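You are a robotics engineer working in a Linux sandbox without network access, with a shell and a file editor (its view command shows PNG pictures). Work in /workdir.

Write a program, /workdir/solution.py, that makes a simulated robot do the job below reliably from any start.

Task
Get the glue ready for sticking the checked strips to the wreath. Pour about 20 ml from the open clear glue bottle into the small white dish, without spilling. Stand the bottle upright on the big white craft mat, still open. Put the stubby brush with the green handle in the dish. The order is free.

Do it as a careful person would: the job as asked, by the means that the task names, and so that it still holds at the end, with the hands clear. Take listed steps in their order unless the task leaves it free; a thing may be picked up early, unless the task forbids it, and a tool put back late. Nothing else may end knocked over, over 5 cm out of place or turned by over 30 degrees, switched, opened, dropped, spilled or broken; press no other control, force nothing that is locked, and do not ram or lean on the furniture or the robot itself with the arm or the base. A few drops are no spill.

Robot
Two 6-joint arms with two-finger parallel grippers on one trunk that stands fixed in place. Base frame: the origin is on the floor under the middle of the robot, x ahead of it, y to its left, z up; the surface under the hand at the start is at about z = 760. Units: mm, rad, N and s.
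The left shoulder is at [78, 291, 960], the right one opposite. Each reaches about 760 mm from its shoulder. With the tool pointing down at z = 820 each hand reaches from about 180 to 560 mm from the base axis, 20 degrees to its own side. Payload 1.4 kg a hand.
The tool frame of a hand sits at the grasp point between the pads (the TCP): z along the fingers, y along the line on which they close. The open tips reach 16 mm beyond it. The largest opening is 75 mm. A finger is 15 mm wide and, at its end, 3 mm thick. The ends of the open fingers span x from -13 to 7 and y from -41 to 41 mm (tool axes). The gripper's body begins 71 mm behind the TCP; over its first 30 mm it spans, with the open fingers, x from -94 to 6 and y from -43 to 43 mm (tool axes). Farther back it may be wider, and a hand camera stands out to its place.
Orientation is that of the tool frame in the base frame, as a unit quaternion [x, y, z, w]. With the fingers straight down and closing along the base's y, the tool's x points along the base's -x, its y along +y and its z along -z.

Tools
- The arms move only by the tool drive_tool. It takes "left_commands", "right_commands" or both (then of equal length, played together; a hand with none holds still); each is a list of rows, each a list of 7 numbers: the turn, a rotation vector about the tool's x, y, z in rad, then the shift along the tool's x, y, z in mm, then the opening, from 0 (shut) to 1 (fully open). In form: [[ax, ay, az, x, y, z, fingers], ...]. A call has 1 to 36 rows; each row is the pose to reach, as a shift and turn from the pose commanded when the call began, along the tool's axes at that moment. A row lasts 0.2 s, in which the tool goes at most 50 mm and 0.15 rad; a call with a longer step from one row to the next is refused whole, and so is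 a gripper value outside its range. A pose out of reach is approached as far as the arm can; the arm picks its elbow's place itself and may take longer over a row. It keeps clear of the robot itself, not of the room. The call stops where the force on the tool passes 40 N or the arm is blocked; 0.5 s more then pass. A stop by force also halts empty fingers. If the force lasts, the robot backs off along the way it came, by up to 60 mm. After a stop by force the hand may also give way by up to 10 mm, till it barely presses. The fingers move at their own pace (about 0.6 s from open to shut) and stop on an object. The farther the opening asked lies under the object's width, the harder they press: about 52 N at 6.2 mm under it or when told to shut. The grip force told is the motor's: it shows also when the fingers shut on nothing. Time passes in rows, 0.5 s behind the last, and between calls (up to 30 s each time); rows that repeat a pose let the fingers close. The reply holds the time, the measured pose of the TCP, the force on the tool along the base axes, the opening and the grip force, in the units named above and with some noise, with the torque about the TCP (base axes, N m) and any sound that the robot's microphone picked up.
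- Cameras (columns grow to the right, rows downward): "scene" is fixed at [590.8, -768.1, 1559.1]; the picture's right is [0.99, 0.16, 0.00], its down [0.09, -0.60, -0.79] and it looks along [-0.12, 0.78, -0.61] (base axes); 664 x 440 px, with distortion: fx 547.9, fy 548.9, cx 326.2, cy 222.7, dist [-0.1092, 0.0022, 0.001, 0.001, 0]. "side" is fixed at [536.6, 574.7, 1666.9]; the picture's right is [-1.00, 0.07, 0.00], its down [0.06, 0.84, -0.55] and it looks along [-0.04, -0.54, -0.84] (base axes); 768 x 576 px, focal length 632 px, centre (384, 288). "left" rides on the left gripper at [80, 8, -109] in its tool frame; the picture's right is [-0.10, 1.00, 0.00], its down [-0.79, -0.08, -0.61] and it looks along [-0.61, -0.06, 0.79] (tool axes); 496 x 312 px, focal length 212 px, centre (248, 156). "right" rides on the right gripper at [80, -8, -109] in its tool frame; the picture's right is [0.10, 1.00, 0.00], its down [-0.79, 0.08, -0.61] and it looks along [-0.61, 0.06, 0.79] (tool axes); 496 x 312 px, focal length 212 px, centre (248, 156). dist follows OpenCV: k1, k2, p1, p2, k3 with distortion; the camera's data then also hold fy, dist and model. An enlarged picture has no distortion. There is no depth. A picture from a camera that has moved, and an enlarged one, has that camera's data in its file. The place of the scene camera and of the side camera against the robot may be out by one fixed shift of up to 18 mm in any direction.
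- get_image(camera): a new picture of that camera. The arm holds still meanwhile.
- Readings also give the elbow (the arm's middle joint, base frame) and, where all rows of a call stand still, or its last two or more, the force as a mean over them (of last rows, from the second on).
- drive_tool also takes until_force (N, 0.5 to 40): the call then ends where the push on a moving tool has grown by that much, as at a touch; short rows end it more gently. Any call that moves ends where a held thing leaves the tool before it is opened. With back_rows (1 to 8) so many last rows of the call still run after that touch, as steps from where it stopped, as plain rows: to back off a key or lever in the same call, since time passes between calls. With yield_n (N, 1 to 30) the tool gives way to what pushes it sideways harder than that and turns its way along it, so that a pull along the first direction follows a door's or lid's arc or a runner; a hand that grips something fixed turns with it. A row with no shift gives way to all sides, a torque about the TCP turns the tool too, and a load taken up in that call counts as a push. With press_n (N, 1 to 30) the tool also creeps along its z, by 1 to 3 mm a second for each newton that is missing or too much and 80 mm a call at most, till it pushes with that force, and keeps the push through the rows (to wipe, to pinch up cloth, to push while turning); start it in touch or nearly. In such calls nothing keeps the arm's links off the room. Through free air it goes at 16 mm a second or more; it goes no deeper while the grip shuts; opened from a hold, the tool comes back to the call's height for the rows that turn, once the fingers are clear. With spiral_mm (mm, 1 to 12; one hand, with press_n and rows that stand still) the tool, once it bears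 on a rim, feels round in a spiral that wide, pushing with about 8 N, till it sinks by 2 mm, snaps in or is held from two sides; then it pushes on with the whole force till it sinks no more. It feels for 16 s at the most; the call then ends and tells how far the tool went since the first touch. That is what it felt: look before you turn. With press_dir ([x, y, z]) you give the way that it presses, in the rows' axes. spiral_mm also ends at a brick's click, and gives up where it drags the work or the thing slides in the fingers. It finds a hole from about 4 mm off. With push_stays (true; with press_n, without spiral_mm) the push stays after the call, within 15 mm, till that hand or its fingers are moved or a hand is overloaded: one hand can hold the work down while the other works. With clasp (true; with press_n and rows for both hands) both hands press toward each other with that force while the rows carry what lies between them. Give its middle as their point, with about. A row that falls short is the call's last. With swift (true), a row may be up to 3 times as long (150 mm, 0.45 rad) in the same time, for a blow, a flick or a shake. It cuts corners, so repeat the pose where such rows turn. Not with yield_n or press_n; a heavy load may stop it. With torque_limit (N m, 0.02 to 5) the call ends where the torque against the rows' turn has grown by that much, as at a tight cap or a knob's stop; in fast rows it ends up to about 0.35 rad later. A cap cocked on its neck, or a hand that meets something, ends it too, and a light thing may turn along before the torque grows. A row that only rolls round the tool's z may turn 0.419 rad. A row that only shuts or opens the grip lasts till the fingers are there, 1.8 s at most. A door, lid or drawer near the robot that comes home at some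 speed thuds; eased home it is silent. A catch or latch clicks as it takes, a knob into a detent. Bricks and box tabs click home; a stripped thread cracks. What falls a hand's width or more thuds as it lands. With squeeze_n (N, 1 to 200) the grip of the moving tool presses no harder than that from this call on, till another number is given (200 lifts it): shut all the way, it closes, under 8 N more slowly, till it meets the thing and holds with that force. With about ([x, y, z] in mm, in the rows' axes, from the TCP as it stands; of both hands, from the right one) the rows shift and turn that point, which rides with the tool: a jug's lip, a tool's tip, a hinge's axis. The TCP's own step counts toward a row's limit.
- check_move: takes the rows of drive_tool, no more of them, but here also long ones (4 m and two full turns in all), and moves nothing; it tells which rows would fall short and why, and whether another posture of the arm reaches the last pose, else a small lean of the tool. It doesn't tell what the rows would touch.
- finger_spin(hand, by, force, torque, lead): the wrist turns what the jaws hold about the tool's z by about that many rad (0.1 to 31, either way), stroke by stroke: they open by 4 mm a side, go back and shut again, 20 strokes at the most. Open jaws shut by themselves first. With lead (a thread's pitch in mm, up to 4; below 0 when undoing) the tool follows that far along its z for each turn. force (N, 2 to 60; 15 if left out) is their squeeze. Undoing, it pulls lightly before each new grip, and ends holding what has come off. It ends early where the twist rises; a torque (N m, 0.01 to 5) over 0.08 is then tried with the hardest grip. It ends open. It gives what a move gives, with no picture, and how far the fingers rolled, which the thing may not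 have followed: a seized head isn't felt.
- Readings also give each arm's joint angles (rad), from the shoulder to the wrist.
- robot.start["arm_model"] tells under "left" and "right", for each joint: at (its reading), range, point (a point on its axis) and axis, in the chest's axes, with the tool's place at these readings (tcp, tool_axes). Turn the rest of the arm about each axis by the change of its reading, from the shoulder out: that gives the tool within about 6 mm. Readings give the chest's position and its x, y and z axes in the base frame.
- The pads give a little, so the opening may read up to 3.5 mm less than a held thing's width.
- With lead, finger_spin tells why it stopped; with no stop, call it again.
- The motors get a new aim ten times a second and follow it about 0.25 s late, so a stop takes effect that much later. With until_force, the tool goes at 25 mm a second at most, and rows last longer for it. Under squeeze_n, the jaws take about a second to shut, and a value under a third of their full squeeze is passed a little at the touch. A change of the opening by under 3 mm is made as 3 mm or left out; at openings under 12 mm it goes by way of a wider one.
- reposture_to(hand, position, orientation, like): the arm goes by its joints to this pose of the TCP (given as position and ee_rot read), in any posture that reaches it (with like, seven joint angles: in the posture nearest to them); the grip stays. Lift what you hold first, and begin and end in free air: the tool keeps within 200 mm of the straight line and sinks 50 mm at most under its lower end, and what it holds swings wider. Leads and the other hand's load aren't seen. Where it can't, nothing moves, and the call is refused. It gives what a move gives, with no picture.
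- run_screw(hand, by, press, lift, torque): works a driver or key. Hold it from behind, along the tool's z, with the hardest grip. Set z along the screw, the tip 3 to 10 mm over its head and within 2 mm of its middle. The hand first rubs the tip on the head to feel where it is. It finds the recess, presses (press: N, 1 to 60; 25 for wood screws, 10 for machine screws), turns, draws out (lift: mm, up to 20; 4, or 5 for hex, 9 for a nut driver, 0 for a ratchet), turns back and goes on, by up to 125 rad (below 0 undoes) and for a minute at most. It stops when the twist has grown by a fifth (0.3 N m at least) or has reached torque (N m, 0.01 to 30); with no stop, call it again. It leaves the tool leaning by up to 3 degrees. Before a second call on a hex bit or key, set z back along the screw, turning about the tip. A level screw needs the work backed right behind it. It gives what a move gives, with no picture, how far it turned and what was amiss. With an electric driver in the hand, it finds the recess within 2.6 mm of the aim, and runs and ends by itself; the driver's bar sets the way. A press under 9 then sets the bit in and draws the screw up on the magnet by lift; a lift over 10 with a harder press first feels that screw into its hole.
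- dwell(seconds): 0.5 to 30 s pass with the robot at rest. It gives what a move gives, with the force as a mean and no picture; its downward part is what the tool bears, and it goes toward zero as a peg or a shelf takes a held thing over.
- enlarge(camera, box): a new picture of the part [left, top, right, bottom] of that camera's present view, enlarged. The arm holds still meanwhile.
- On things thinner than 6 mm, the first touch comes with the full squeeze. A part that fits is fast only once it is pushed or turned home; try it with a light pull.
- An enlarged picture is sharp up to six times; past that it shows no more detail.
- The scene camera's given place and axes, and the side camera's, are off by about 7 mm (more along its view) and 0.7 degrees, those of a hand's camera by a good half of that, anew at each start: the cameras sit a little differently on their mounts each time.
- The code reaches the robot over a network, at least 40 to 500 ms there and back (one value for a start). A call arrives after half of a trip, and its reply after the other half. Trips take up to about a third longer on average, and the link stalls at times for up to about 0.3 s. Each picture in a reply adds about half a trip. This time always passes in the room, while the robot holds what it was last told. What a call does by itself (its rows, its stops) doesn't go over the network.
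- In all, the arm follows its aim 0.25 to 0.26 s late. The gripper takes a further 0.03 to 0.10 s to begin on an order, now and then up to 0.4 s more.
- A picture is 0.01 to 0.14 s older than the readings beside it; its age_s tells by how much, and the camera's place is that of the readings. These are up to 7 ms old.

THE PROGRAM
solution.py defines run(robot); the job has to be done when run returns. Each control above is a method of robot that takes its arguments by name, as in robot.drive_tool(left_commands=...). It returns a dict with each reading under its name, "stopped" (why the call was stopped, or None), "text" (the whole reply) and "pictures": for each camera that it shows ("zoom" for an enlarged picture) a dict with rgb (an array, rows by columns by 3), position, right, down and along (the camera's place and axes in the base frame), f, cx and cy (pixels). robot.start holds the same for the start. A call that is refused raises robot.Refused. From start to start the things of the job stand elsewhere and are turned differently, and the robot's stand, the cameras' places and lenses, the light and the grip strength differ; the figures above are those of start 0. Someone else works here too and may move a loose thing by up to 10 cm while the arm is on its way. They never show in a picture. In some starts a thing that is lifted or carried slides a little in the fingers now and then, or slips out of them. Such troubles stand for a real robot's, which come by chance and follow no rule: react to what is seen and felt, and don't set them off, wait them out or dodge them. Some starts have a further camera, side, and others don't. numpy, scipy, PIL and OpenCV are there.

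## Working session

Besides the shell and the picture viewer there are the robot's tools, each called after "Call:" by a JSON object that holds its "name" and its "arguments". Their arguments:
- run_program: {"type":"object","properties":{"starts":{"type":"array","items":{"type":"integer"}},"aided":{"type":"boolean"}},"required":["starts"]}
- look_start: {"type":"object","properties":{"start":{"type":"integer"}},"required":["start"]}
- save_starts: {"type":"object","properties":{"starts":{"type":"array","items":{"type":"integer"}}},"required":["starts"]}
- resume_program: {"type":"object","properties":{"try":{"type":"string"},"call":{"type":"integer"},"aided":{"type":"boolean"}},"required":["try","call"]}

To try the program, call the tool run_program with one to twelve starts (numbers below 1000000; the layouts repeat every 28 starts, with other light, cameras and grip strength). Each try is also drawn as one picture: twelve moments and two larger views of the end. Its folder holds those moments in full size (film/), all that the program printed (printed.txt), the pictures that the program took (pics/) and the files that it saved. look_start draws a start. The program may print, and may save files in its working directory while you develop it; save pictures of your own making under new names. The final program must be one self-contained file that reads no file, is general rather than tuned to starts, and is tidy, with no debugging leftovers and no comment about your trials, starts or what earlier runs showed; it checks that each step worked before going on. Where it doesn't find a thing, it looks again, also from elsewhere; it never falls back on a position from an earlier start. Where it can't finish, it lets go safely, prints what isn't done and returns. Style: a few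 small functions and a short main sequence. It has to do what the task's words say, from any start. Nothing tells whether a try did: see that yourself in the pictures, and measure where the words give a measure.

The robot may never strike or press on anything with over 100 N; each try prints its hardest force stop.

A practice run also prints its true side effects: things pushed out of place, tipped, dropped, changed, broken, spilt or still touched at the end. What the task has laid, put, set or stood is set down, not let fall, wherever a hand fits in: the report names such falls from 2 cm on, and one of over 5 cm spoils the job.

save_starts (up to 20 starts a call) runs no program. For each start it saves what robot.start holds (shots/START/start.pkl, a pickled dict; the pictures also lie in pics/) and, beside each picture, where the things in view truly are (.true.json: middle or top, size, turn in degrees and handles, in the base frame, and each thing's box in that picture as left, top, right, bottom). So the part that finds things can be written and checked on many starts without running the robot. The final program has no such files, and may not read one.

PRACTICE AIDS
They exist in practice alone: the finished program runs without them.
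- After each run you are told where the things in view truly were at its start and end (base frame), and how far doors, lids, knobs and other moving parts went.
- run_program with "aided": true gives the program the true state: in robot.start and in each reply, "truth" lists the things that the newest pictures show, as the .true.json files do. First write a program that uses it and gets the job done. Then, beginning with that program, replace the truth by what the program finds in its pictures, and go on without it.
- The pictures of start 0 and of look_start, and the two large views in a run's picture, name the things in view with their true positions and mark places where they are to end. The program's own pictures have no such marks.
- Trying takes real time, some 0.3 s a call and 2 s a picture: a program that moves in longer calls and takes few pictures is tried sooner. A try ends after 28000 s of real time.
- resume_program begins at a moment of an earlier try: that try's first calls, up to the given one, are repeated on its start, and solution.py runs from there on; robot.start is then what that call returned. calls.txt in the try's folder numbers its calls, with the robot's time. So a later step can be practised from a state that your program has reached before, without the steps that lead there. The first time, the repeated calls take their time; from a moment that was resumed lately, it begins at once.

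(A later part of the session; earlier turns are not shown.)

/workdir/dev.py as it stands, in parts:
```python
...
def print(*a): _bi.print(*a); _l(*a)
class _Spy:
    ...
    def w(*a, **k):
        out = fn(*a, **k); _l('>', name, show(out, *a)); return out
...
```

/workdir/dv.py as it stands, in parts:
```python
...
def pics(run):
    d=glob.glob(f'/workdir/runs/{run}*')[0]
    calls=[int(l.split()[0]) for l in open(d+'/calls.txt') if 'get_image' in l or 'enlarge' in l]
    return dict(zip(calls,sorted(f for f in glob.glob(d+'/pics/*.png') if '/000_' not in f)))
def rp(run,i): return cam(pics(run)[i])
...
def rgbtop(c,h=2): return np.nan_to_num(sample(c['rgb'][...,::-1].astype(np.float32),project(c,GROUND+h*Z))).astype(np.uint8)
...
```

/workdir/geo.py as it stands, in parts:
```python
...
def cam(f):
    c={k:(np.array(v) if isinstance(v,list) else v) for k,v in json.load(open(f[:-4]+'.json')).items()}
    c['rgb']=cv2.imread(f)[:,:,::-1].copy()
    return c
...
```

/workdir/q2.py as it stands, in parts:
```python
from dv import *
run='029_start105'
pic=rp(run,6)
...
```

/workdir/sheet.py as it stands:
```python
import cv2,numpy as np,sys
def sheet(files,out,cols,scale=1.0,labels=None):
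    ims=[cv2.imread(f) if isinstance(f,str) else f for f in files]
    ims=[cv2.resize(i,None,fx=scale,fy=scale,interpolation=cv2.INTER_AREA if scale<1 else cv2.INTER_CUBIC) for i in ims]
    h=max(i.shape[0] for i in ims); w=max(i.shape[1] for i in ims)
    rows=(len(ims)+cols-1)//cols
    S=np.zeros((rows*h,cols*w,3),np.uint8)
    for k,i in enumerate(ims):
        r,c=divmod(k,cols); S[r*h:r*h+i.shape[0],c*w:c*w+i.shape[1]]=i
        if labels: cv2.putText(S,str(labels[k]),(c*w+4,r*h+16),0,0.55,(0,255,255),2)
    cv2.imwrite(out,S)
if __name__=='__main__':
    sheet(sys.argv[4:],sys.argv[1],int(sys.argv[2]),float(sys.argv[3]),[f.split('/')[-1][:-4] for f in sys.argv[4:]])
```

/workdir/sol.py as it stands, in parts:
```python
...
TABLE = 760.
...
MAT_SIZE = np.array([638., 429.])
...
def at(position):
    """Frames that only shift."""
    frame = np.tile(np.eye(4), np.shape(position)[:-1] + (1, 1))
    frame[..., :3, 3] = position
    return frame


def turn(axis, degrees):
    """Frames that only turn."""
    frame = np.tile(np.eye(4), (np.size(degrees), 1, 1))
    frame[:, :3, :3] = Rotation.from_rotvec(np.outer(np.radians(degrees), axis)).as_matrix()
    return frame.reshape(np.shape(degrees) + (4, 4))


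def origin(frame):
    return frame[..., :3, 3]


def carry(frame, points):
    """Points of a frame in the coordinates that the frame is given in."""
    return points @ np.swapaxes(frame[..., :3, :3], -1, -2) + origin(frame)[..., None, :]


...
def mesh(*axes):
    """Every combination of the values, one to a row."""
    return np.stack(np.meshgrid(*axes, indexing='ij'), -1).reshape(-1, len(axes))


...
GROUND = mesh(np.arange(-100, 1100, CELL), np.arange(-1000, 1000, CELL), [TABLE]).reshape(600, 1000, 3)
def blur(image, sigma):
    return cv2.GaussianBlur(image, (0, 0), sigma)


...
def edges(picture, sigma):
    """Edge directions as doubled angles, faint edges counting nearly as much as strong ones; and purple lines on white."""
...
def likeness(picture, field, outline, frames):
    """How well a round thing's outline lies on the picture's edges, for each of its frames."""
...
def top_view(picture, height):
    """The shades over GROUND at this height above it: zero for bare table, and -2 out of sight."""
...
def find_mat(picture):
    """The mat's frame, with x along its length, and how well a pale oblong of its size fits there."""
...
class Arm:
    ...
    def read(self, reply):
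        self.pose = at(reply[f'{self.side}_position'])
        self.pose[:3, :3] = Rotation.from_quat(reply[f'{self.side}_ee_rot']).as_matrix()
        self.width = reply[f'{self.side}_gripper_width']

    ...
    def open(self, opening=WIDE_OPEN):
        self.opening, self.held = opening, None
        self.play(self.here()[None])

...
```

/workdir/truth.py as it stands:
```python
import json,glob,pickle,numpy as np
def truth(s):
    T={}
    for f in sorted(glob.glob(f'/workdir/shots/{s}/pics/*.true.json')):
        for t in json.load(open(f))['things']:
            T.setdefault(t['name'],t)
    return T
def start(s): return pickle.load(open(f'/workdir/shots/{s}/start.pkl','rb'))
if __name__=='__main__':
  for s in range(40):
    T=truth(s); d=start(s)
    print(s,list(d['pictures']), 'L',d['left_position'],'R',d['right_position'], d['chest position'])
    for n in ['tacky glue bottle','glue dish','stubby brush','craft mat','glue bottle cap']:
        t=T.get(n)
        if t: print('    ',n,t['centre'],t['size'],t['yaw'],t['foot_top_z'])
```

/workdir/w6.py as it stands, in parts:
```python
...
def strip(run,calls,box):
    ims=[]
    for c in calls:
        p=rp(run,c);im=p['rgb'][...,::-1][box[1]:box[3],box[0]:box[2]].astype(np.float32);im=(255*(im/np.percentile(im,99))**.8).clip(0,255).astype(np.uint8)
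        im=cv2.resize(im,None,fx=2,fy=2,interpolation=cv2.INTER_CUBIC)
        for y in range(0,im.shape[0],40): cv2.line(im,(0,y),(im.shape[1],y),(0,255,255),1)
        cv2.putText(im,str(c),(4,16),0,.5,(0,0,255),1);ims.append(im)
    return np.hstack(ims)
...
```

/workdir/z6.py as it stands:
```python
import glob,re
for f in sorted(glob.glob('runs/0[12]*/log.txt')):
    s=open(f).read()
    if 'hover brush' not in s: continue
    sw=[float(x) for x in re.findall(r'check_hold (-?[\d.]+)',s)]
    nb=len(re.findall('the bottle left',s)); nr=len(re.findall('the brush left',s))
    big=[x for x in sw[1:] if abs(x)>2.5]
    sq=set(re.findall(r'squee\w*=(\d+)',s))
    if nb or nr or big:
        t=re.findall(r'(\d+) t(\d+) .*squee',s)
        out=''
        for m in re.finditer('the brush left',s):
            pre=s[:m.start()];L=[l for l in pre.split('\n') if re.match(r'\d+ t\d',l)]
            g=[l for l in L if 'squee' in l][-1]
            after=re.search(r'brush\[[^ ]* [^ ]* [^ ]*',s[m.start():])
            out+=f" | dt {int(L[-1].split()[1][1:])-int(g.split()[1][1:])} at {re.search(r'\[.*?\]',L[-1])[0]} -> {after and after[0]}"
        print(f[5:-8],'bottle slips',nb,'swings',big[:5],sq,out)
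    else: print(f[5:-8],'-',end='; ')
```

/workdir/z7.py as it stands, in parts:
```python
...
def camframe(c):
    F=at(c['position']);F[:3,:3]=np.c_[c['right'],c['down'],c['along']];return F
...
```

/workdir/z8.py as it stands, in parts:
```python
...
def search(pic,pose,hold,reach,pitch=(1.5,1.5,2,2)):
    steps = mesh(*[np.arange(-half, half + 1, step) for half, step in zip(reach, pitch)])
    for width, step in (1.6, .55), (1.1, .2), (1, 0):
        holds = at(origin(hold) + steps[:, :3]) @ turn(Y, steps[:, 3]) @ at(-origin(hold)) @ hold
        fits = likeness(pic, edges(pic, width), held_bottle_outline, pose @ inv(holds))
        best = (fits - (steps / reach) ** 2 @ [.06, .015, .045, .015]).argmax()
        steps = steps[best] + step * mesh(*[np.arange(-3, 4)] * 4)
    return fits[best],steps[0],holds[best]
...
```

View /workdir/v/a.png

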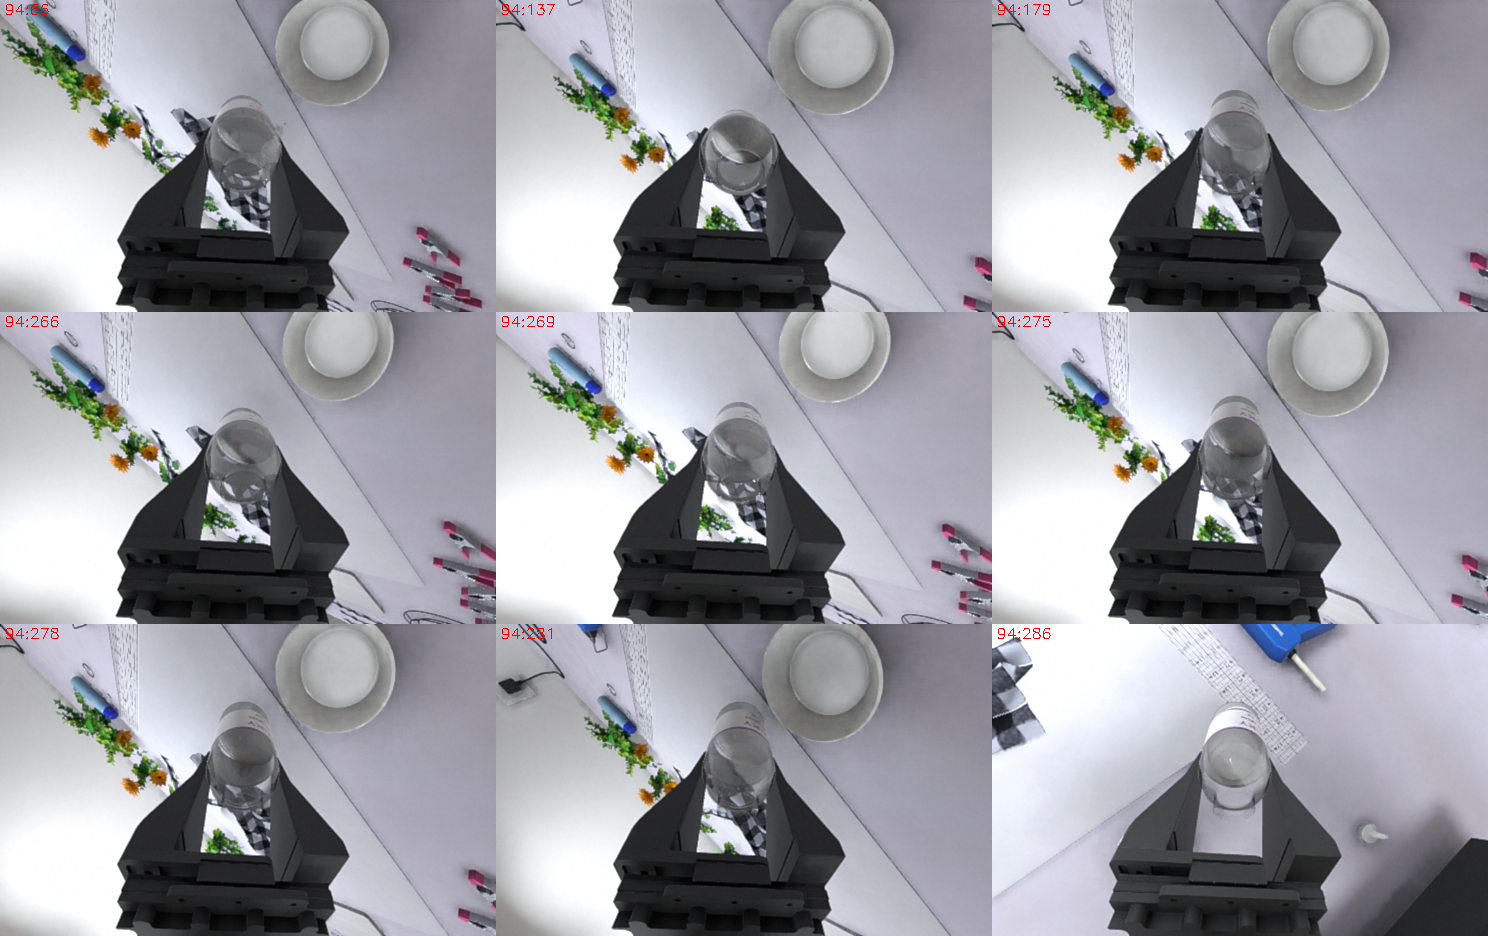

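```bash
cd /workdir && cat z9.py | head -60; nproc; cat geo.py | head -30
```

```text
from z7 import *
from multiprocessing import Pool
def one(r):
    o=r[9:]+': ';hold=None
    C=cases(r);first=C[0][0];ps=pics(r)
    for call,side,prev,h,sw,tl in C:
        pic=rp(r,call);arm=arm_of(r,side);arm.pose=toolpose(pic,r,side)
        if hold is None or call>last+9: arm.hold=prev
        t=time.time();s=check_hold(arm,pic);t=time.time()-t;hold=arm.hold;last=call
        o+=f"{np.degrees(np.arccos((arm.pose@inv(hold))[2,2]))-tl[0]:+.0f}z{hold[2,3]:.0f} "
    return o+f'{t:.1f}s'
if __name__=='__main__':
    R=[f'026_start{s}' for s in (59,60,70,74,75,77,80,82)]+[f'024_start{s}' for s in (30,33,35,37,44)]
    for o in Pool(2).map(one,R): print(o)
2
import numpy as np,cv2,json
np.set_printoptions(precision=2,suppress=True,linewidth=170)
def cam(f):
    c={k:(np.array(v) if isinstance(v,list) else v) for k,v in json.load(open(f[:-4]+'.json')).items()}
    c['rgb']=cv2.imread(f)[:,:,::-1].copy()
    return c
def proj(c,P):
    d=np.array(P,float)-c['position']
    z=d@c['along'];x,y=d@c['right']/z,d@c['down']/z
    if 'dist' in c:
        k=c['dist']; r=x*x+y*y; s=1+k[0]*r+k[1]*r*r+k[4]*r**3
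        x,y=x*s+2*k[2]*x*y+k[3]*(r+2*x*x),y*s+k[2]*(r+2*y*y)+2*k[3]*x*y
    return np.stack([c['cx']+c['f']*x,c['cy']+c.get('fy',c['f'])*y],-1)
def ray(c,u,v):
    x,y=(u-c['cx'])/c['f'],(v-c['cy'])/c.get('fy',c['f'])
    if 'dist' in c:
        x,y=cv2.undistortPoints(np.array([[[x,y]]],float),np.eye(3),np.array(c['dist'],float))[0,0]
    return c['along']+x*c['right']+y*c['down']
def onz(c,u,v,z):
    r=ray(c,u,v);return c['position']+r*(z-c['position'][2])/r[2]
```

```bash
cd /workdir && cat z7.py
```

```text
from dv import *
import re
import functools,types
@functools.cache
def arm_of(run,side): return Arm(types.SimpleNamespace(start=start(int(run[9:]))),side)
def camframe(c):
    F=at(c['position']);F[:3,:3]=np.c_[c['right'],c['down'],c['along']];return F
def cases(run):
    L=open(glob.glob(f'runs/{run}*')[0]+'/log.txt').read().split('\n');out=[];prev=None;tilt=None;pour=False
    for l in L:
        m=re.match(r'(\d+) get_image (left|right)',l)
        if m: call,side=int(m[1]),m[2]
        m=re.search(r'bottle\[[^]]*\]/(-?\d+)/(\d+)',l)
        if m: tilt=int(m[2]),int(m[1])
        if l.startswith('> measure_glue'): pour=True
        m=re.match(r'> check_hold (\S+) grip at \[([^]]*)\] pitch (\S+)',l)
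        if m:
            hold=at(np.array(m[2].split(),float))@turn(Y,90+float(m[3]))@turn(Z,180)
            if pour and prev is not None: out.append((call,side,prev,hold,float(m[1]),tilt))
            prev=hold;pour=False
    return out
def toolpose(pic,run,side): return camframe(pic)@inv(camframe(arm_of(run,side).camera))
if __name__=='__main__':
    ims=[]
    for a in sys.argv[1:]:
        run,cs=a.split(':')
        for call,side,prev,hold,sw,tl in cases(run):
            if str(call) not in cs.split(','): continue
            pic=rp(run,call);T=toolpose(pic,run,side);F=T@inv(hold)
            fit=likeness(pic,edges(pic,1),held_bottle_outline,F[None])[0]
            ims.append(draw(pic,held_bottle_outline,F,2,f'{run[9:]}:{call} sw {sw} fit {fit:.2f} tilt {np.degrees(np.arccos(F[2,2])):.0f} true {tl[0]}')[40:624,250:750])
    while len(ims)%3: ims.append(ims[0]*0)
    cv2.imwrite('v/a.png',cv2.resize(np.vstack([np.hstack(ims[i:i+3]) for i in range(0,len(ims),3)]),None,fx=.8,fy=.8,interpolation=cv2.INTER_AREA))
```

```bash
cd /workdir && cat > q4.py <<'EOF'
from z7 import *
def arm_of(run,side):
    pic=cam(f'runs/{run}/pics/000_{side}.png') if glob.glob(f'runs/{run}/pics/000_{side}.png') else None
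    return pic
import z7
def landscape(run,call,side,arm):
    pic=rp(run,call);T=camframe(pic)@inv(camframe(arm.camera));out=[]
    f1,f2=edges(pic,1.4),edges(pic,1)
    for p in range(40,96,4):
        S=mesh(np.arange(-12,4,1.5),np.arange(-7,5,1.5),np.arange(60,84,3))
        H=lambda S:at(S)@turn(Y,90+p)@turn(Z,180)
        b=S[likeness(pic,f1,held_bottle_outline,T@inv(H(S))).argmax()]
        S=b+mesh(*[np.arange(-3,4)*.4]*2,np.arange(-3,4));f=likeness(pic,f2,held_bottle_outline,T@inv(H(S)))
        out.append((f.max(),S[f.argmax()]))
    return out
if __name__=='__main__':
    import os;print(os.listdir('runs/029_start94/pics')[:8])
    run='029_start94';arm=z7.arm_of('029_start10','right')
    print('pitch   ',' '.join(f'{p:4d}' for p in range(40,96,4)))
    for call in 24,45,57,63,66,78,137,155,176,179,266,269,275,278,281,286:
        L=landscape(run,call,'right',arm);k=np.argmax([l[0] for l in L])
        print(f'{call:8d}',' '.join(f'{l[0]:.2f}' for l in L),40+4*k,L[k][1])
EOF
python q4.py
```

```text
['136_right.png', '021_right.json', '351_scene.json', '139_right.png', '345_right.png', '295_right.json', '263_right.png', '014_right.json']
pitch      40   44   48   52   56   60   64   68   72   76   80   84   88   92
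      24 0.55 0.63 0.57 0.57 0.80 0.79 0.69 0.57 0.48 0.41 0.36 0.30 0.27 0.40 56 [ 1.5 -2.2 66. ]
      45 0.60 0.63 0.65 0.65 0.69 0.81 0.84 0.61 0.53 0.44 0.35 0.37 0.18 0.41 64 [-0.4 -3.6 70. ]
      57 0.60 0.62 0.57 0.51 0.56 0.59 0.56 0.64 0.48 0.43 0.35 0.32 0.28 0.36 68 [-1.5 -3.6 72. ]
      63 0.67 0.62 0.50 0.49 0.47 0.46 0.46 0.60 0.70 0.53 0.44 0.35 0.31 0.47 72 [-1.1 -4.  73. ]
      66 0.75 0.65 0.49 0.47 0.50 0.48 0.47 0.51 0.43 0.62 0.42 0.36 0.34 0.51 40 [ 2.2 -4.  72. ]
      78 0.81 0.68 0.53 0.48 0.48 0.49 0.51 0.55 0.43 0.61 0.59 0.37 0.38 0.59 40 [ 0.7 -3.6 74. ]
     137 0.48 0.57 0.52 0.48 0.56 0.53 0.65 0.64 0.42 0.40 0.31 0.30 0.28 0.40 64 [ 1.5 -3.6 69. ]
     155 0.77 0.57 0.46 0.49 0.39 0.49 0.52 0.57 0.63 0.48 0.31 0.30 0.32 0.48 40 [ 4.2 -3.6 73. ]
     176 0.71 0.57 0.50 0.49 0.43 0.52 0.52 0.58 0.44 0.55 0.48 0.30 0.34 0.54 40 [ 4.2 -3.6 72. ]
     179 0.60 0.50 0.44 0.50 0.45 0.47 0.55 0.50 0.38 0.46 0.59 0.60 0.35 0.55 84 [ 3.8 -2.9 78. ]
     266 0.79 0.63 0.46 0.42 0.46 0.50 0.50 0.56 0.53 0.63 0.45 0.38 0.31 0.48 40 [ 2.6 -3.6 72. ]
     269 0.79 0.63 0.49 0.47 0.46 0.45 0.50 0.61 0.46 0.54 0.54 0.44 0.36 0.57 40 [ 0. -4. 75.]
     275 0.72 0.66 0.54 0.50 0.49 0.56 0.48 0.53 0.47 0.47 0.47 0.52 0.41 0.61 40 [-0.3 -3.2 73. ]
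     278 0.61 0.65 0.55 0.51 0.57 0.52 0.54 0.55 0.40 0.29 0.48 0.53 0.52 0.22 44 [-5.3 -3.6 79. ]
     281 0.69 0.51 0.53 0.42 0.44 0.45 0.50 0.49 0.42 0.34 0.35 0.57 0.63 0.69 92 [-0.3 -3.3 84. ]
     286 0.78 0.71 0.64 0.67 0.60 0.60 0.58 0.54 0.52 0.40 0.46 0.59 0.54 0.36 40 [-1.9 -4.4 75. ]
```

```bash
cd /workdir && grep -h "find_mat\|bottle_is_on" runs/029_start87/log.txt; cat > q5.py <<'EOF'
from dv import *
import re,os,pickle
# collect first scene/side pictures of runs and starts, with the true mat
MAT={}
for s in range(28):
    t=truth(s)['craft mat'];MAT[s]=at([*t['centre'][:2],TABLE])@turn(Z,t['yaw'])
items=[]
for run in sorted(os.listdir('runs')):
    if int(run[:3])<14: continue
    try: P=pics(run)
    except Exception: continue
    s=int(run[9:]);seen=set()
    txt=open(f'runs/{run}/calls.txt').read()
    for c,f in P.items():
        k=f[-9:-4].strip('_')
        if k in('scene','side') and k not in seen and re.search(rf'^\s*{c}\s.*get_image',txt,re.M): seen.add(k);items.append((run,s,f))
for s in sorted(map(int,os.listdir('shots'))):
    for f in glob.glob(f'shots/{s}/pics/000_s*.png'): items.append((f'shot{s}',s,f))
pickle.dump((MAT,items),open('mats.pkl','wb'));print(len(items),len({s for _,s,_ in items}))
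for s in range(28): print(s,origin(MAT[s])[:2],np.degrees(np.arctan2(MAT[s][1,0],MAT[s][0,0])).round(),end='; ')
EOF
python q5.py
```

```text
> find_mat 0.87 [632. 432. 760.] yaw-48
> find_mat 0.87 [636. 428. 760.] yaw-48
> find_mat 0.82 [632. 432. 760.] yaw-48
> bottle_is_on_mat True inside 83
228 70
0 [783.  52.] -90.0; 1 [783.  52.] -90.0; 2 [733.  52.] -90.0; 3 [764. 273.] -45.0; 4 [733.  52.] -90.0; 5 [733. 102.] -90.0; 6 [783.  52.] -90.0; 7 [733.   2.] -90.0; 8 [683.   2.] -90.0; 9 [446. 520.] -45.0; 10 [683.   2.] -90.0; 11 [733.   2.] -90.0; 12 [783.  52.] -90.0; 13 [733.  52.] -90.0; 14 [783. 102.] -90.0; 15 [783.  52.] -90.0; 16 [733.  52.] -90.0; 17 [733. 102.] -90.0; 18 [ 591. -517.] -135.0; 19 [764. 273.] -45.0; 20 [733.  52.] -90.0; 21 [ 591. -517.] -135.0; 22 [764. 273.] -45.0; 23 [733.   2.] -90.0; 24 [446. 520.] -45.0; 25 [733. 102.] -90.0; 26 [683. 102.] -90.0; 27 [517. 520.] -45.0; 
```

Call:
{"name": "save_starts", "arguments": {"starts": [87,105,115,133,143,161,102,130,158,106,134,162,108,136,164,103,131,159,171,189]}}

```text
shots/87: start.pkl, pics/000_scene.true.json, pics/000_right.true.json, pics/000_left.true.json, pics/000_side.true.json
shots/105: start.pkl, pics/000_scene.true.json, pics/000_right.true.json, pics/000_left.true.json, pics/000_side.true.json
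shots/115: start.pkl, pics/000_scene.true.json, pics/000_right.true.json, pics/000_left.true.json, pics/000_side.true.json
shots/133: start.pkl, pics/000_scene.true.json, pics/000_right.true.json, pics/000_left.true.json, pics/000_side.true.json
shots/143: start.pkl, pics/000_scene.true.json, pics/000_right.true.json, pics/000_left.true.json, pics/000_side.true.json
shots/161: start.pkl, pics/000_scene.true.json, pics/000_right.true.json, pics/000_left.true.json, pics/000_side.true.json
shots/102: start.pkl, pics/000_scene.true.json, pics/000_right.true.json, pics/000_left.true.json, pics/000_side.true.json
shots/130: start.pkl, pics/000_scene.true.json, pics/000_right.true.json, pics/000_left.true.json, pics/000_side.true.json
shots/158: start.pkl, pics/000_scene.true.json, pics/000_right.true.json, pics/000_left.true.json, pics/000_side.true.json
shots/106: start.pkl, pics/000_scene.true.json, pics/000_right.true.json, pics/000_left.true.json, pics/000_side.true.json
shots/134: start.pkl, pics/000_scene.true.json, pics/000_right.true.json, pics/000_left.true.json, pics/000_side.true.json
shots/162: start.pkl, pics/000_scene.true.json, pics/000_right.true.json, pics/000_left.true.json, pics/000_side.true.json
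shots/108: start.pkl, pics/000_scene.true.json, pics/000_right.true.json, pics/000_left.true.json, pics/000_side.true.json
shots/136: start.pkl, pics/000_scene.true.json, pics/000_right.true.json, pics/000_left.true.json, pics/000_side.true.json
shots/164: start.pkl, pics/000_scene.true.json, pics/000_right.true.json, pics/000_left.true.json, pics/000_side.true.json
shots/103: start.pkl, pics/000_scene.true.json, pics/000_right.true.json, pics/000_left.true.json, pics/000_side.true.json
shots/131: start.pkl, pics/000_scene.true.json, pics/000_right.true.json, pics/000_left.true.json, pics/000_side.true.json
shots/159: start.pkl, pics/000_scene.true.json, pics/000_right.true.json, pics/000_left.true.json, pics/000_side.true.json
shots/171: start.pkl, pics/000_scene.true.json, pics/000_right.true.json, pics/000_left.true.json, pics/000_side.true.json
shots/189: start.pkl, pics/000_scene.true.json, pics/000_right.true.json, pics/000_left.true.json, pics/000_side.true.json
```

```bash
cd /workdir && python q5.py >/dev/null && cat > q6.py <<'EOF'
from dv import *
import pickle
from multiprocessing import Pool
MAT,items=pickle.load(open('mats.pkl','rb'))
def one(it):
    run,s,f=it;F,sc=find_mat(cam(f));E=inv(MAT[s%28])@F
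    return norm(origin(E)),(np.degrees(np.arctan2(E[1,0],E[0,0]))+90)%180-90,sc
if __name__=='__main__':
    t=time.time();R=Pool(2).map(one,items);print(time.time()-t,len(R))
    for kind in 'scene','side':
      for src in '0','s':
        r=np.array([x for x,it in zip(R,items) if kind in it[2] and it[0][0]==src]);ok=r[:,0]<60
        print(kind,src,len(r),'bad',(~ok).sum(),'good scores',np.percentile(r[ok,2],[0,5,25,50]),'err',np.percentile(r[ok,0],[50,95,100]))
    print([(it[0],it[2][-9:-4],int(x[0]),round(x[2],2)) for x,it in zip(R,items) if x[0]>=60])
EOF
python q6.py
```

```text
101.87198758125305 268
scene 0 81 bad 4 good scores [0.54 0.75 1.04 1.15] err [15.52 41.17 46.14]
scene s 74 bad 3 good scores [0.55 0.8  1.03 1.19] err [17.   41.33 44.6 ]
side 0 39 bad 0 good scores [0.53 0.71 0.95 1.22] err [13.42 27.3  33.97]
side s 74 bad 1 good scores [0.53 0.71 0.96 1.18] err [13.6  31.03 33.97]
[('014_start18', 'scene', 1234, np.float64(0.93)), ('018_start18', 'scene', 1234, np.float64(0.93)), ('029_start105', 'scene', 1187, np.float64(1.37)), ('029_start87', 'scene', 206, np.float64(0.87)), ('shot18', 'scene', 1015, np.float64(1.06)), ('shot87', 'scene', 206, np.float64(1.01)), ('shot133', '_side', 1093, np.float64(0.95)), ('shot143', 'scene', 208, np.float64(1.15))]
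```

```bash
cd /workdir && cat > q7.py <<'EOF'
from q6 import *
def show(sel,fn):
    ims=[]
    for run,s,f in items:
        if (run,f[-9:-4].strip('_')) not in sel: continue
        pic=cam(f);a=rgbtop(pic)[::2,::2].copy();pale=fn(pic)
        b=cv2.cvtColor(((np.clip(pale,-1,1)+1)*127).astype(np.uint8),cv2.COLOR_GRAY2BGR)
        for F,col in (MAT[s%28],(0,255,0)),(find_mat(pic)[0],(0,0,255)):
            P=carry(F,np.array([[1,1,0],[1,-1,0],[-1,-1,0],[-1,1,0]])*[319,214.5,0]);cv2.polylines(b,[np.array([px(p) for p in P])//2],1,col)
        cv2.putText(a,run,(2,14),0,.5,(0,0,255),1);ims.append(np.vstack([a,b]))
    while len(ims)%3: ims.append(ims[0]*0)
    cv2.imwrite('v/a.png',np.vstack([np.hstack(ims[i:i+3]) for i in range(0,len(ims),3)]))
def old(pic):
    light,green,warm=top_view(pic,2);g=blur(green,2)
    plain=(light>-.6)&(np.abs(warm)<.25)&(np.abs(g)<.09)
    return np.where(plain,np.clip((g-.022)/.012,-1,1),0)[::2,::2]
if __name__=='__main__':
    show({('018_start18','scene'),('029_start87','scene'),('shot143','scene'),('shot133','side'),('shot18','scene'),('029_start106','scene')},old)
EOF
python q7.py
```

```text
(no output)
```

View /workdir/v/a.png

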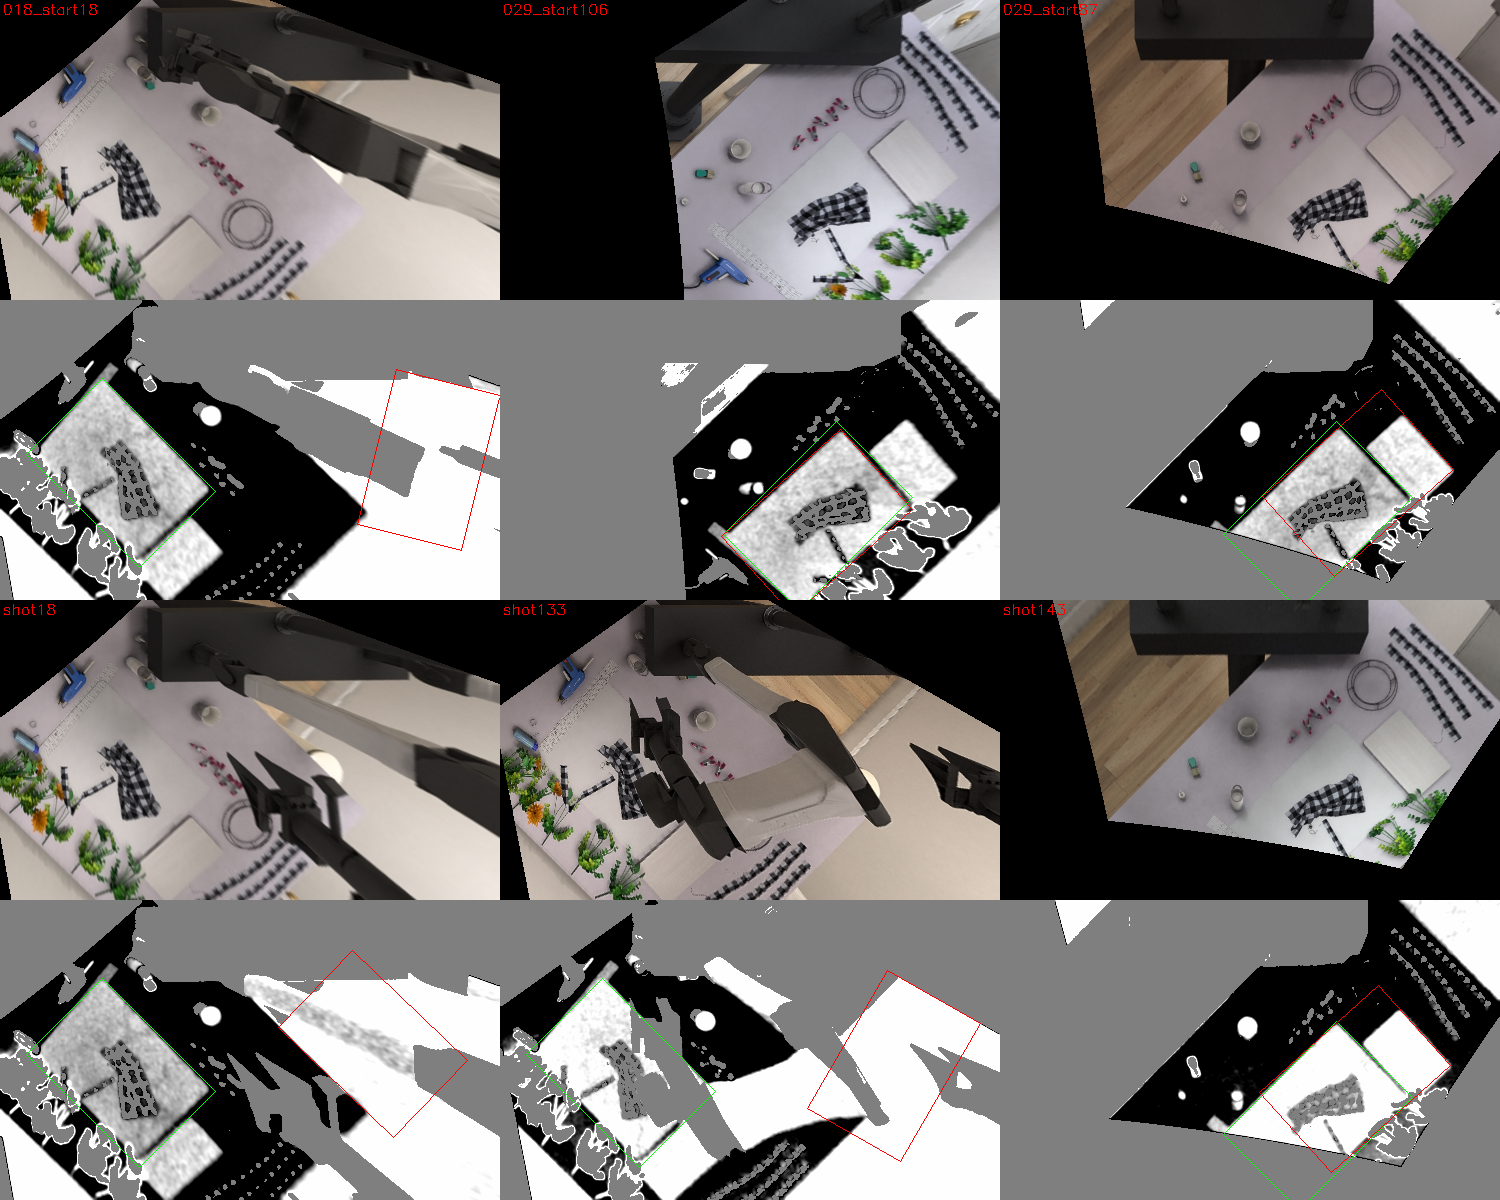

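```bash
cd /workdir && cat > q8.py <<'EOF'
from q6 import *
def one(it):
    run,s,f=it;pic=cam(f);l,g,w=top_view(pic,2);M=MAT[s%28]
    maps=np.dstack([l,blur(g,2),w,blur(w,2)])[::2,::2].astype(np.float16)
    return maps
if __name__=='__main__':
    R=Pool(2).map(one,items);np.save('/tmp/maps.npy',np.array(R))
    G=GROUND[::2,::2];rows=[]
    for m,(run,s,f) in zip(R,items):
        m=m.astype(np.float32);l,g,w=m[...,0],m[...,1],m[...,3]
        P=carry(inv(MAT[s%28]),G.reshape(-1,3)).reshape(G.shape)
        pl=(l>-.6)&(np.abs(w)<.25)&(g>.022)&(g<.09)
        mat=pl&(np.abs(P[...,0])<290)&(np.abs(P[...,1])<190)
        board=pl&(P[...,0]<-370)&(P[...,0]>-510)&(np.abs(P[...,1]-40)<100)
        wall=pl&(P[...,0]<-1000)
        rows.append([np.median(x[k]) if k.sum()>200 else np.nan for k in (mat,board,wall) for x in (g,w)]+[np.percentile(w[mat],95),np.percentile(g[mat],95)])
    r=np.array(rows);np.set_printoptions(precision=3)
    for k,n in enumerate('mat_g mat_w board_g board_w wall_g wall_w mat_w95 mat_g95'.split()): print(n,np.isfinite(r[:,k]).sum(),np.nanpercentile(r[:,k],[0,5,50,95,100]))
    print('board-mat w',np.nanpercentile(r[:,3]-r[:,1],[0,5,50,95,100]),'wall-mat w',np.nanpercentile(r[:,5]-r[:,1],[0,5,50,95,100]))
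EOF
python q8.py
```

```text
mat_g 268 [0.025 0.028 0.034 0.04  0.042]
mat_w 268 [-0.015 -0.011 -0.005  0.001  0.007]
board_g 180 [0.028 0.032 0.038 0.043 0.045]
board_w 180 [0.021 0.024 0.029 0.033 0.039]
wall_g 47 [0.036 0.038 0.042 0.053 0.055]
wall_w 47 [-0.002  0.009  0.044  0.088  0.101]
mat_w95 268 [-0.005 -0.001  0.004  0.013  0.092]
mat_g95 268 [0.029 0.031 0.038 0.047 0.066]
board-mat w [0.026 0.031 0.034 0.038 0.046] wall-mat w [0.003 0.014 0.048 0.092 0.108]
```

```bash
cd /workdir && cat > q9.py <<'EOF'
from q6 import *
M=np.load('/tmp/maps.npy',mmap_mode='r');G=GROUND[::2,::2]
ahead = np.float32((norm(GROUND[..., :2], axis=-1) < 900) & (GROUND[..., 0] > 400))[::2, ::2]
size=(MAT_SIZE/4).astype(int)
W=[(1,3),(.5,3),(1,5),(0,3)]
def one(k):
    run,s,f=items[k];l,g,w0,w=np.moveaxis(M[k].astype(np.float32),-1,0);T=MAT[s%28]
    plain=(l>-.6)&(np.abs(w0)<.25)&(np.abs(g)<.09)
    pale=np.where(plain,np.clip(np.minimum(g-.022,.014-w)/.012,-1,1),np.float32(0))
    near=np.float32(norm(G-origin(T),axis=-1)<60);far=np.float32(norm(G-origin(T),axis=-1)>90)*ahead
    out=np.full((len(W),2),-9.)
    for angle in range(0,180,3):
        warp=cv2.getRotationMatrix2D((250,150),angle,1)+[[0,0,0],[0,0,100]]
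        turned=cv2.warpAffine(pale,warp,(500,500));n,fa=(cv2.warpAffine(x,warp,(500,500)) for x in (near,far))
        inner,whole,outer=(cv2.boxFilter(turned,-1,(size+rim).tolist(),normalize=False) for rim in (-16,0,16))
        for j,(a,b) in enumerate(W):
            fits=(a*whole+b*(2*whole-inner-outer))/size.prod()
            out[j]=np.maximum(out[j],[(fits*n).max(),(fits*fa).max()])
    return out
if __name__=='__main__':
    R=np.array(Pool(2).map(one,range(len(items))))
    for j,w in enumerate(W):
        m=R[:,j,0]-R[:,j,1];print(w,'true',np.percentile(R[:,j,0],[0,5,50]),'false',np.percentile(R[:,j,1],[50,95,100]),'margin',np.percentile(m,[0,1,5,50]),[(items[k][0],items[k][2][-9:-4],R[k,j].round(2).tolist()) for k in np.argsort(m)[:6]])
EOF
python q9.py
```

```text
(1, 3) true [0.5  0.65 1.13] false [0.81 1.03 1.11] margin [0.13 0.14 0.18 0.36] [('014_start24', '_side', [0.61, 0.47]), ('shot102', '_side', [0.55, 0.42]), ('029_start102', '_side', [0.55, 0.41]), ('shot66', '_side', [0.59, 0.45]), ('shot24', '_side', [0.64, 0.5]), ('029_start91', 'scene', [0.5, 0.35])]
(0.5, 3) true [0.48 0.57 0.88] false [0.61 0.75 0.81] margin [0.11 0.13 0.15 0.29] [('014_start24', '_side', [0.52, 0.41]), ('shot66', '_side', [0.5, 0.39]), ('shot24', '_side', [0.54, 0.42]), ('shot7', '_side', [0.6, 0.47]), ('shot102', '_side', [0.51, 0.38]), ('029_start102', '_side', [0.51, 0.38])]
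(1, 5) true [0.8  0.97 1.56] false [1.08 1.35 1.45] margin [0.19 0.22 0.26 0.51] [('014_start24', '_side', [0.9, 0.7]), ('shot66', '_side', [0.86, 0.67]), ('shot24', '_side', [0.94, 0.73]), ('shot102', '_side', [0.87, 0.65]), ('029_start102', '_side', [0.86, 0.64]), ('shot7', '_side', [1.04, 0.81])]
(0, 3) true [0.41 0.47 0.64] false [0.42 0.49 0.56] margin [0.06 0.08 0.11 0.21] [('shot59', '_side', [0.47, 0.42]), ('026_start59', '_side', [0.46, 0.41]), ('shot66', '_side', [0.41, 0.33]), ('014_start24', '_side', [0.43, 0.35]), ('029_start91', 'scene', [0.45, 0.36]), ('shot24', '_side', [0.44, 0.35])]
```

```bash
cd /workdir && sed -i 's|np.minimum(g-.022,.014-w)/.012|np.minimum(g-.018,.016-w)/.01|; s|^W=.*|W=[(1,3),(1,5)]|' q9.py && python q9.py
```

```text
(1, 3) true [0.62 0.95 1.39] false [0.95 1.1  1.18] margin [0.17 0.2  0.23 0.43] [('shot143', 'scene', [1.22, 1.05]), ('029_start91', 'scene', [0.62, 0.45]), ('shot66', '_side', [0.78, 0.58]), ('shot7', '_side', [0.91, 0.71]), ('shot11', '_side', [0.93, 0.72]), ('shot15', '_side', [0.9, 0.68])]
(1, 5) true [0.96 1.33 1.86] false [1.26 1.42 1.52] margin [0.25 0.29 0.32 0.6 ] [('shot143', 'scene', [1.62, 1.37]), ('shot66', '_side', [1.1, 0.83]), ('029_start91', 'scene', [0.96, 0.67]), ('shot11', '_side', [1.3, 1.01]), ('shot7', '_side', [1.29, 1.0]), ('014_start24', '_side', [1.33, 1.04])]
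```

```bash
cd /workdir && for r in 87 97 34; do echo == $r; grep -v "^> " runs/029_start$r/log.txt | grep -B5 -A9 "put_brush: the brush left" | grep -v "^[0-9]* t[0-9]* . [12][0-9]r .*w \(49\|50\|63\|64\)" | cut -c1-150; done; python z6.py 2>&1 | tail -30 | cut -c1-200
```

```text
== 87
120 t339 r 12r [509 -248 775] F [-2 0 7] w 28.9 press=3 squee=5 err [1 0 0] 0.7d
121 t341 r 8r [507 -249 808] F [-1 1 -3] w 28.9 err [-2 0 -27] 1.4d
122 t342 r 4r [510 -249 836] F [-7 0 -1] w 28.9 err [0 -1 0] 1.4d
123 t345 r 21r [497 -190 880] F [-2 -1 -1] w 0.0 stopped in row 6 (right hand): the held thing left the tool; the commanded pose is now the measured o
put_brush: the brush left the fingers
124 t347 r 1r [496 -190 880] F [-3 -1 0] w 49.7 err [0 0 0] 0.2d
125 t348 r 6r [496 -190 944] F [-10 -2 -3] w 49.7 err [0 0 4] 0.4d
127 get_image scene brush[439 -160 767]/-73/180
128 t361 r 14r [347 -480 965] F [1 1 1] w 74.5 err [-3 3 1] 0.7d
129 t364 r 14r [414 -38 917] F [-1 -2 0] w 74.5 err [0 -2 0] 0.8d
130 get_image right
131 t366 r 2r [415 -37 938] F [-4 -3 -3] w 74.5 err [1 1 -2] 0.4d
132 t370 r 14r [349 -486 976] F [4 -3 2] w 74.5 err [3 0 -1] 0.6d
== 97
88 t258 r 1r [228 -47 778] F [-5 0 5] w 65.1 err [-5 1 0] 1.9d
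89 t258 r 1r [229 -48 778] F [-5 -1 4] w 65.1 err [-4 1 0] 2.8d
91 t268 r 12r [232 -51 778] F [-2 -2 7] w 28.9 press=3 squee=5 err [2 -1 0] 2.7d
92 t271 r 8r [240 -54 815] F [0 0 0] w 0.0 stopped in row 7 (right hand): the held thing left the tool; the commanded pose is now the measured one err
put_brush: the brush left the fingers
93 t272 r 1r [239 -54 815] F [0 0 -1] w 50.3 err [0 0 0] 0.0d
96 get_image scene brush[215 -45 767]/162/0
97 t288 r 16r [292 -432 963] F [-5 4 -4] w 0.0 err [-4 0 1] 0.5d
98 t292 r 16r [268 -64 922] F [-1 -2 -1] w 0.0 err [3 -2 1] 0.6d
99 get_image right
100 t295 r 7r [234 -52 844] F [1 0 1] w 0.0 err [4 2 3] 0.5d
101 get_image right
== 34
248 t810 r 1r [310 -146 777] F [0 -2 7] w 63.6 err [0 -1 0] 2.5d
249 t814 r 18r [313 -143 776] F [0 -1 7] w 48.8 press=3 err [3 2 0] 2.3d
250 t819 r 12r [316 -140 776] F [1 0 6] w 29.2 press=3 squee=5 err [3 4 -1] 2.7d
251 t821 r 8r [305 -147 821] F [0 0 -1] w 29.2 err [-10 -8 -15] 3.5d
252 t824 r 22r [380 -79 879] F [0 0 0] w 14.0 stopped in row 10 (right hand): the held thing left the tool; the commanded pose is now the measured one
put_brush: the brush left the fingers
253 t826 r 1r [380 -79 879] F [0 1 0] w 49.9 err [0 0 0] 0.0d
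254 t828 r 6r [378 -80 933] F [-2 -2 -3] w 49.9 err [-2 -1 -7] 0.8d
256 get_image scene brush[442 -129 767]/68/0
257 t840 r 15r [404 -422 973] F [-3 1 -1] w 74.9 err [-2 3 -1] 0.3d
258 t844 r 15r [362 56 922] F [0 0 -1] w 74.9 err [2 -5 6] 0.5d
259 get_image right
260 t849 r 15r [401 -432 966] F [8 -3 2] w 74.9 err [3 3 -7] 0.6d
261 t853 r 15r [-17 -510 980] F [-2 -5 2] w 74.9 err [-6 1 2] 0.2d
026_start69 bottle slips 0 swings [4.1] {'25', '12'}  | dt 13 at [340 59 885] -> brush[232 29 767]/-149/180
>
026_start70 bottle slips 0 swings [6.2, -9.6] {'25', '12'} 
026_start74 bottle slips 0 swings [3.1, -15.5, 5.5, -2.9, 7.9] {'25', '12'} 
026_start75 bottle slips 0 swings [-3.8, 4.0, -4.0, 4.5, -4.2] {'25', '12'} 
026_start77 bottle slips 0 swings [3.1, 4.8, -4.9] {'25', '12'} 
026_start78 bottle slips 0 swings [] {'25', '12'}  | dt 5 at [598 -223 844] -> brush[563 -221 767]/129/0
>
026_start80 -; 026_start82 bottle slips 0 swings [9.2] {'25', '12'} 
028_start14 bottle slips 1 swings [2.7, 2.9, -4.2] {'5', '25'}  | dt 3 at [402 -73 816] -> brush[403 -61 767]/112/0
>
028_start33 bottle slips 0 swings [4.9, -2.8, 9.4] {'5', '25'} 
028_start34 bottle slips 0 swings [-5.6, 5.8] {'5', '25'} 
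028_start43 bottle slips 0 swings [6.0] {'5', '25'} 
028_start60 bottle slips 0 swings [3.8, -4.1, 3.5, -2.7] {'5', '25'} 
028_start69 bottle slips 0 swings [3.9, -3.9] {'5', '25'} 
028_start74 bottle slips 0 swings [2.8, 3.8, 2.9, 3.0] {'5', '25'}  | dt 5 at [334 -245 878] -> brush[383 -323 767]/29/0
>
028_start75 bottle slips 0 swings [-2.8] {'5', '25'} 
028_start78 bottle slips 0 swings [3.4, 3.0] {'5', '25'}  | dt 7 at [578 -136 874] -> brush[580 -192 767]/120/0
>
028_start80 -; 029_start102 bottle slips 2 swings [3.5, -3.0, 2.7, 3.3, -3.0] {'5', '25'} 
029_start106 bottle slips 0 swings [5.5, 4.1] {'5', '25'} 
029_start108 -; 029_start110 -; 029_start33 bottle slips 0 swings [5.1, 8.2] {'5', '25'} 
029_start34 bottle slips 0 swings [4.9, 3.9, 3.5, 5.1, 3.3] {'5', '25'}  | dt 5 at [380 -79 879] -> brush[442 -129 767]/68/0
>
029_start87 bottle slips 0 swings [-3.7, 2.8] {'5', '25'}  | dt 6 at [497 -190 880] -> brush[439 -160 767]/-73/180
>
029_start88 -; 029_start91 -; 029_start97 bottle slips 0 swings [-6.3, 4.9] {'5', '25'}  | dt 3 at [240 -54 815] -> brush[215 -45 767]/162/0
>
```

```bash
cd /workdir && tail -62 runs/029_start34/log.txt | grep -v "^> offset" | cut -c1-150 | head -52; grep -B14 "stand_bottle: the bottle is not where" runs/029_start34/log.txt | cut -c1-150; ls runs/029_start34/pics/*.png | tail -1
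```

```text
261 t853 r 15r [-17 -510 980] F [-2 -5 2] w 74.9 err [-6 1 2] 0.2d
262 get_image scene
> find_brush 0.86 [422.5 -163.2 760.] yaw70
> locate dish 1.13 [382. 76. 760.] yaw0
> locate bottle 0.87 [622. -184. 760.] yaw0
263 t862 r 16r [297 -514 969] F [-5 4 -4] w 63.2 err [0 1 0] 0.7d
264 t866 r 15r [436 -144 920] F [-8 -4 -2] w 63.2 err [2 -1 2] 0.5d
265 get_image right
> find_brush 0.94 [444.8 -133.1 766.] yaw69
> hover brush right 74 [0 0 85 0] ease [45.7 62.4 18.4]
266 t869 r 7r [443 -138 833] F [-3 -1 2] w 63.2 err [1 2 4] 0.8d
267 get_image right
> find_brush 0.95 [439.9 -133.1 766.] yaw69
268 t871 r 3r [437 -139 811] F [0 0 2] w 63.2 err [0 1 -1] 0.8d
269 t875 r 18r [437 -140 780] F [-1 0 6] w 62.8 press=3 err [0 0 -31] 0.7d
270 t880 r 18r [437 -140 780] F [-2 0 6] w 62.8 press=3 err [0 0 0] 0.7d
271 get_image right
> find_brush 0.92 [438.3 -132.8 764.] yaw70
272 t881 r 1r [437 -140 780] F [1 1 7] w 62.8 err [1 0 0] 0.9d
273 t886 r 18r [441 -141 779] F [0 1 7] w 50.7 press=3 err [4 -1 -1] 1.9d
274 t891 r 12r [446 -141 779] F [0 0 7] w 29.2 press=3 squee=5 err [5 0 0] 3.1d
275 t893 r 8r [430 -145 815] F [0 0 -2] w 29.2 err [-16 -4 -24] 1.0d
276 t894 r 4r [450 -138 850] F [-6 -3 -1] w 29.2 err [4 4 11] 0.7d
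277 t899 r 18r [432 -18 908] F [3 2 0] w 29.2 err [2 -3 -2] 0.9d
278 t903 r 17r [449 68 894] F [-8 -5 -1] w 29.2 err [0 1 1] 0.8d
279 get_image right brush[462 45 868]/-57/32
> locate dish 1.42 [397.7 96.3 761.8] lean[-1.1 -0.3] yaw-0
> hover dish right 39 ease [23.3 8.2]
280 t905 r 1r [444 57 870] F [13 7 -1] w 29.2 err [-4 0 -14] 1.8d
281 get_image right brush[455 36 845]/-58/32
> locate dish 1.43 [398.1 93.3 761.6] lean[-0.1 0.3] yaw0
282 t908 r 6r [392 113 888] F [5 2 0] w 29.2 err [2 -1 4] 1.0d
283 t909 r 3r [390 115 868] F [2 1 0] w 29.2 err [1 1 8] 0.2d
284 t910 r 1r [389 114 860] F [3 2 1] w 29.2 err [-1 0 0] 0.1d
285 t912 r 6r [390 116 839] F [-1 0 2] w 29.2 err [1 1 9] 0.8d
286 t914 r 5r [395 118 825] F [-1 0 4] w 29.2 err [5 4 4] 2.2d
287 t915 r 1r [393 116 822] F [-2 -1 2] w 50.3 err [-2 -2 -3] 1.8d
288 t917 r 8r [387 111 844] F [1 0 -2] w 50.3 err [-6 -5 -23] 1.2d
289 t919 r 7r [387 112 921] F [-2 -2 -3] w 50.3 err [0 1 1] 1.0d
290 t925 r 23r [362 56 916] F [7 8 2] w 50.3 err [3 2 4] 0.8d
291 get_image right brush[399 90 795]/-55/2
> locate dish 0.84 [399.7 109.2 768.6] lean[-4.3 -2.7] yaw-0
> brush_is_in_dish True
292 t927 r 3r [361 54 940] F [-5 -7 -3] w 50.3 err [-1 -1 0] 0.7d
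293 t931 r 15r [395 -434 986] F [0 0 -1] w 50.3 err [-3 0 4] 0.2d
294 t934 r 15r [-9 -512 979] F [1 0 0] w 50.3 err [3 -2 1] 0.2d
The dish holds about 19.1 ml of glue.
295 get_image scene
zoom tacky glue bottle
296 enlarge side bottle[632 -169 820]/134/0 dish[392 84 775]/66/0 brush[399 90 795]/-55/2 mat[783 52 761]/-90/0
zoom tacky glue bottle
297 enlarge scene bottle[632 -169 820]/134/0 dish[392 84 775]/66/0 brush[399 90 795]/-55/2 mat[783 52 761]/-90/0
> measure_glue 19.1 ml
> check_hold 1.1 grip at [-1.6 1.3 68.9] pitch 50.3
222 t734 r 7r [372 130 913] F [-6 -13 -4] w 43.7 err [1 0 3] 0.9d
223 t738 r 17r [621 -152 912] F [-5 -3 0] w 43.7 err [-1 6 10] 1.2d
224 get_image right bottle[623 -163 885]/135/5
> check_hold -2.2 grip at [-2.5 2.4 77.2] pitch 48.0
225 t741 r 4r [620 -158 876] F [-4 -3 0] w 43.7 err [-1 -2 -5] 0.2d
226 t746 r 18r [625 -158 848] F [3 3 2] w 43.7 press=3 err [4 0 -28] 2.1d
227 t750 r 18r [629 -159 847] F [-3 0 5] w 43.7 press=3 err [4 -1 -1] 3.9d
228 t752 r 1r [628 -159 849] F [0 0 0] w 74.9 err [0 0 2] 4.0d
229 t754 r 8r [594 -136 862] F [-1 -1 -3] w 74.9 err [-3 -7 -34] 3.7d
230 t756 r 8r [608 -127 973] F [-7 -5 0] w 74.9 right LIMIT: row 7 (row 7: the arm can't take that pose from this posture; short by 8.0 mm and 0.0 rad
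231 get_image right bottle[632 -169 820]/134/0
> locate bottle 0.58 [656.3 -146.4 788.1] lean[-2.7 -2.5] yaw-0
stand_bottle: the bottle is not where it was seen
runs/029_start34/pics/344_zoom.png
```

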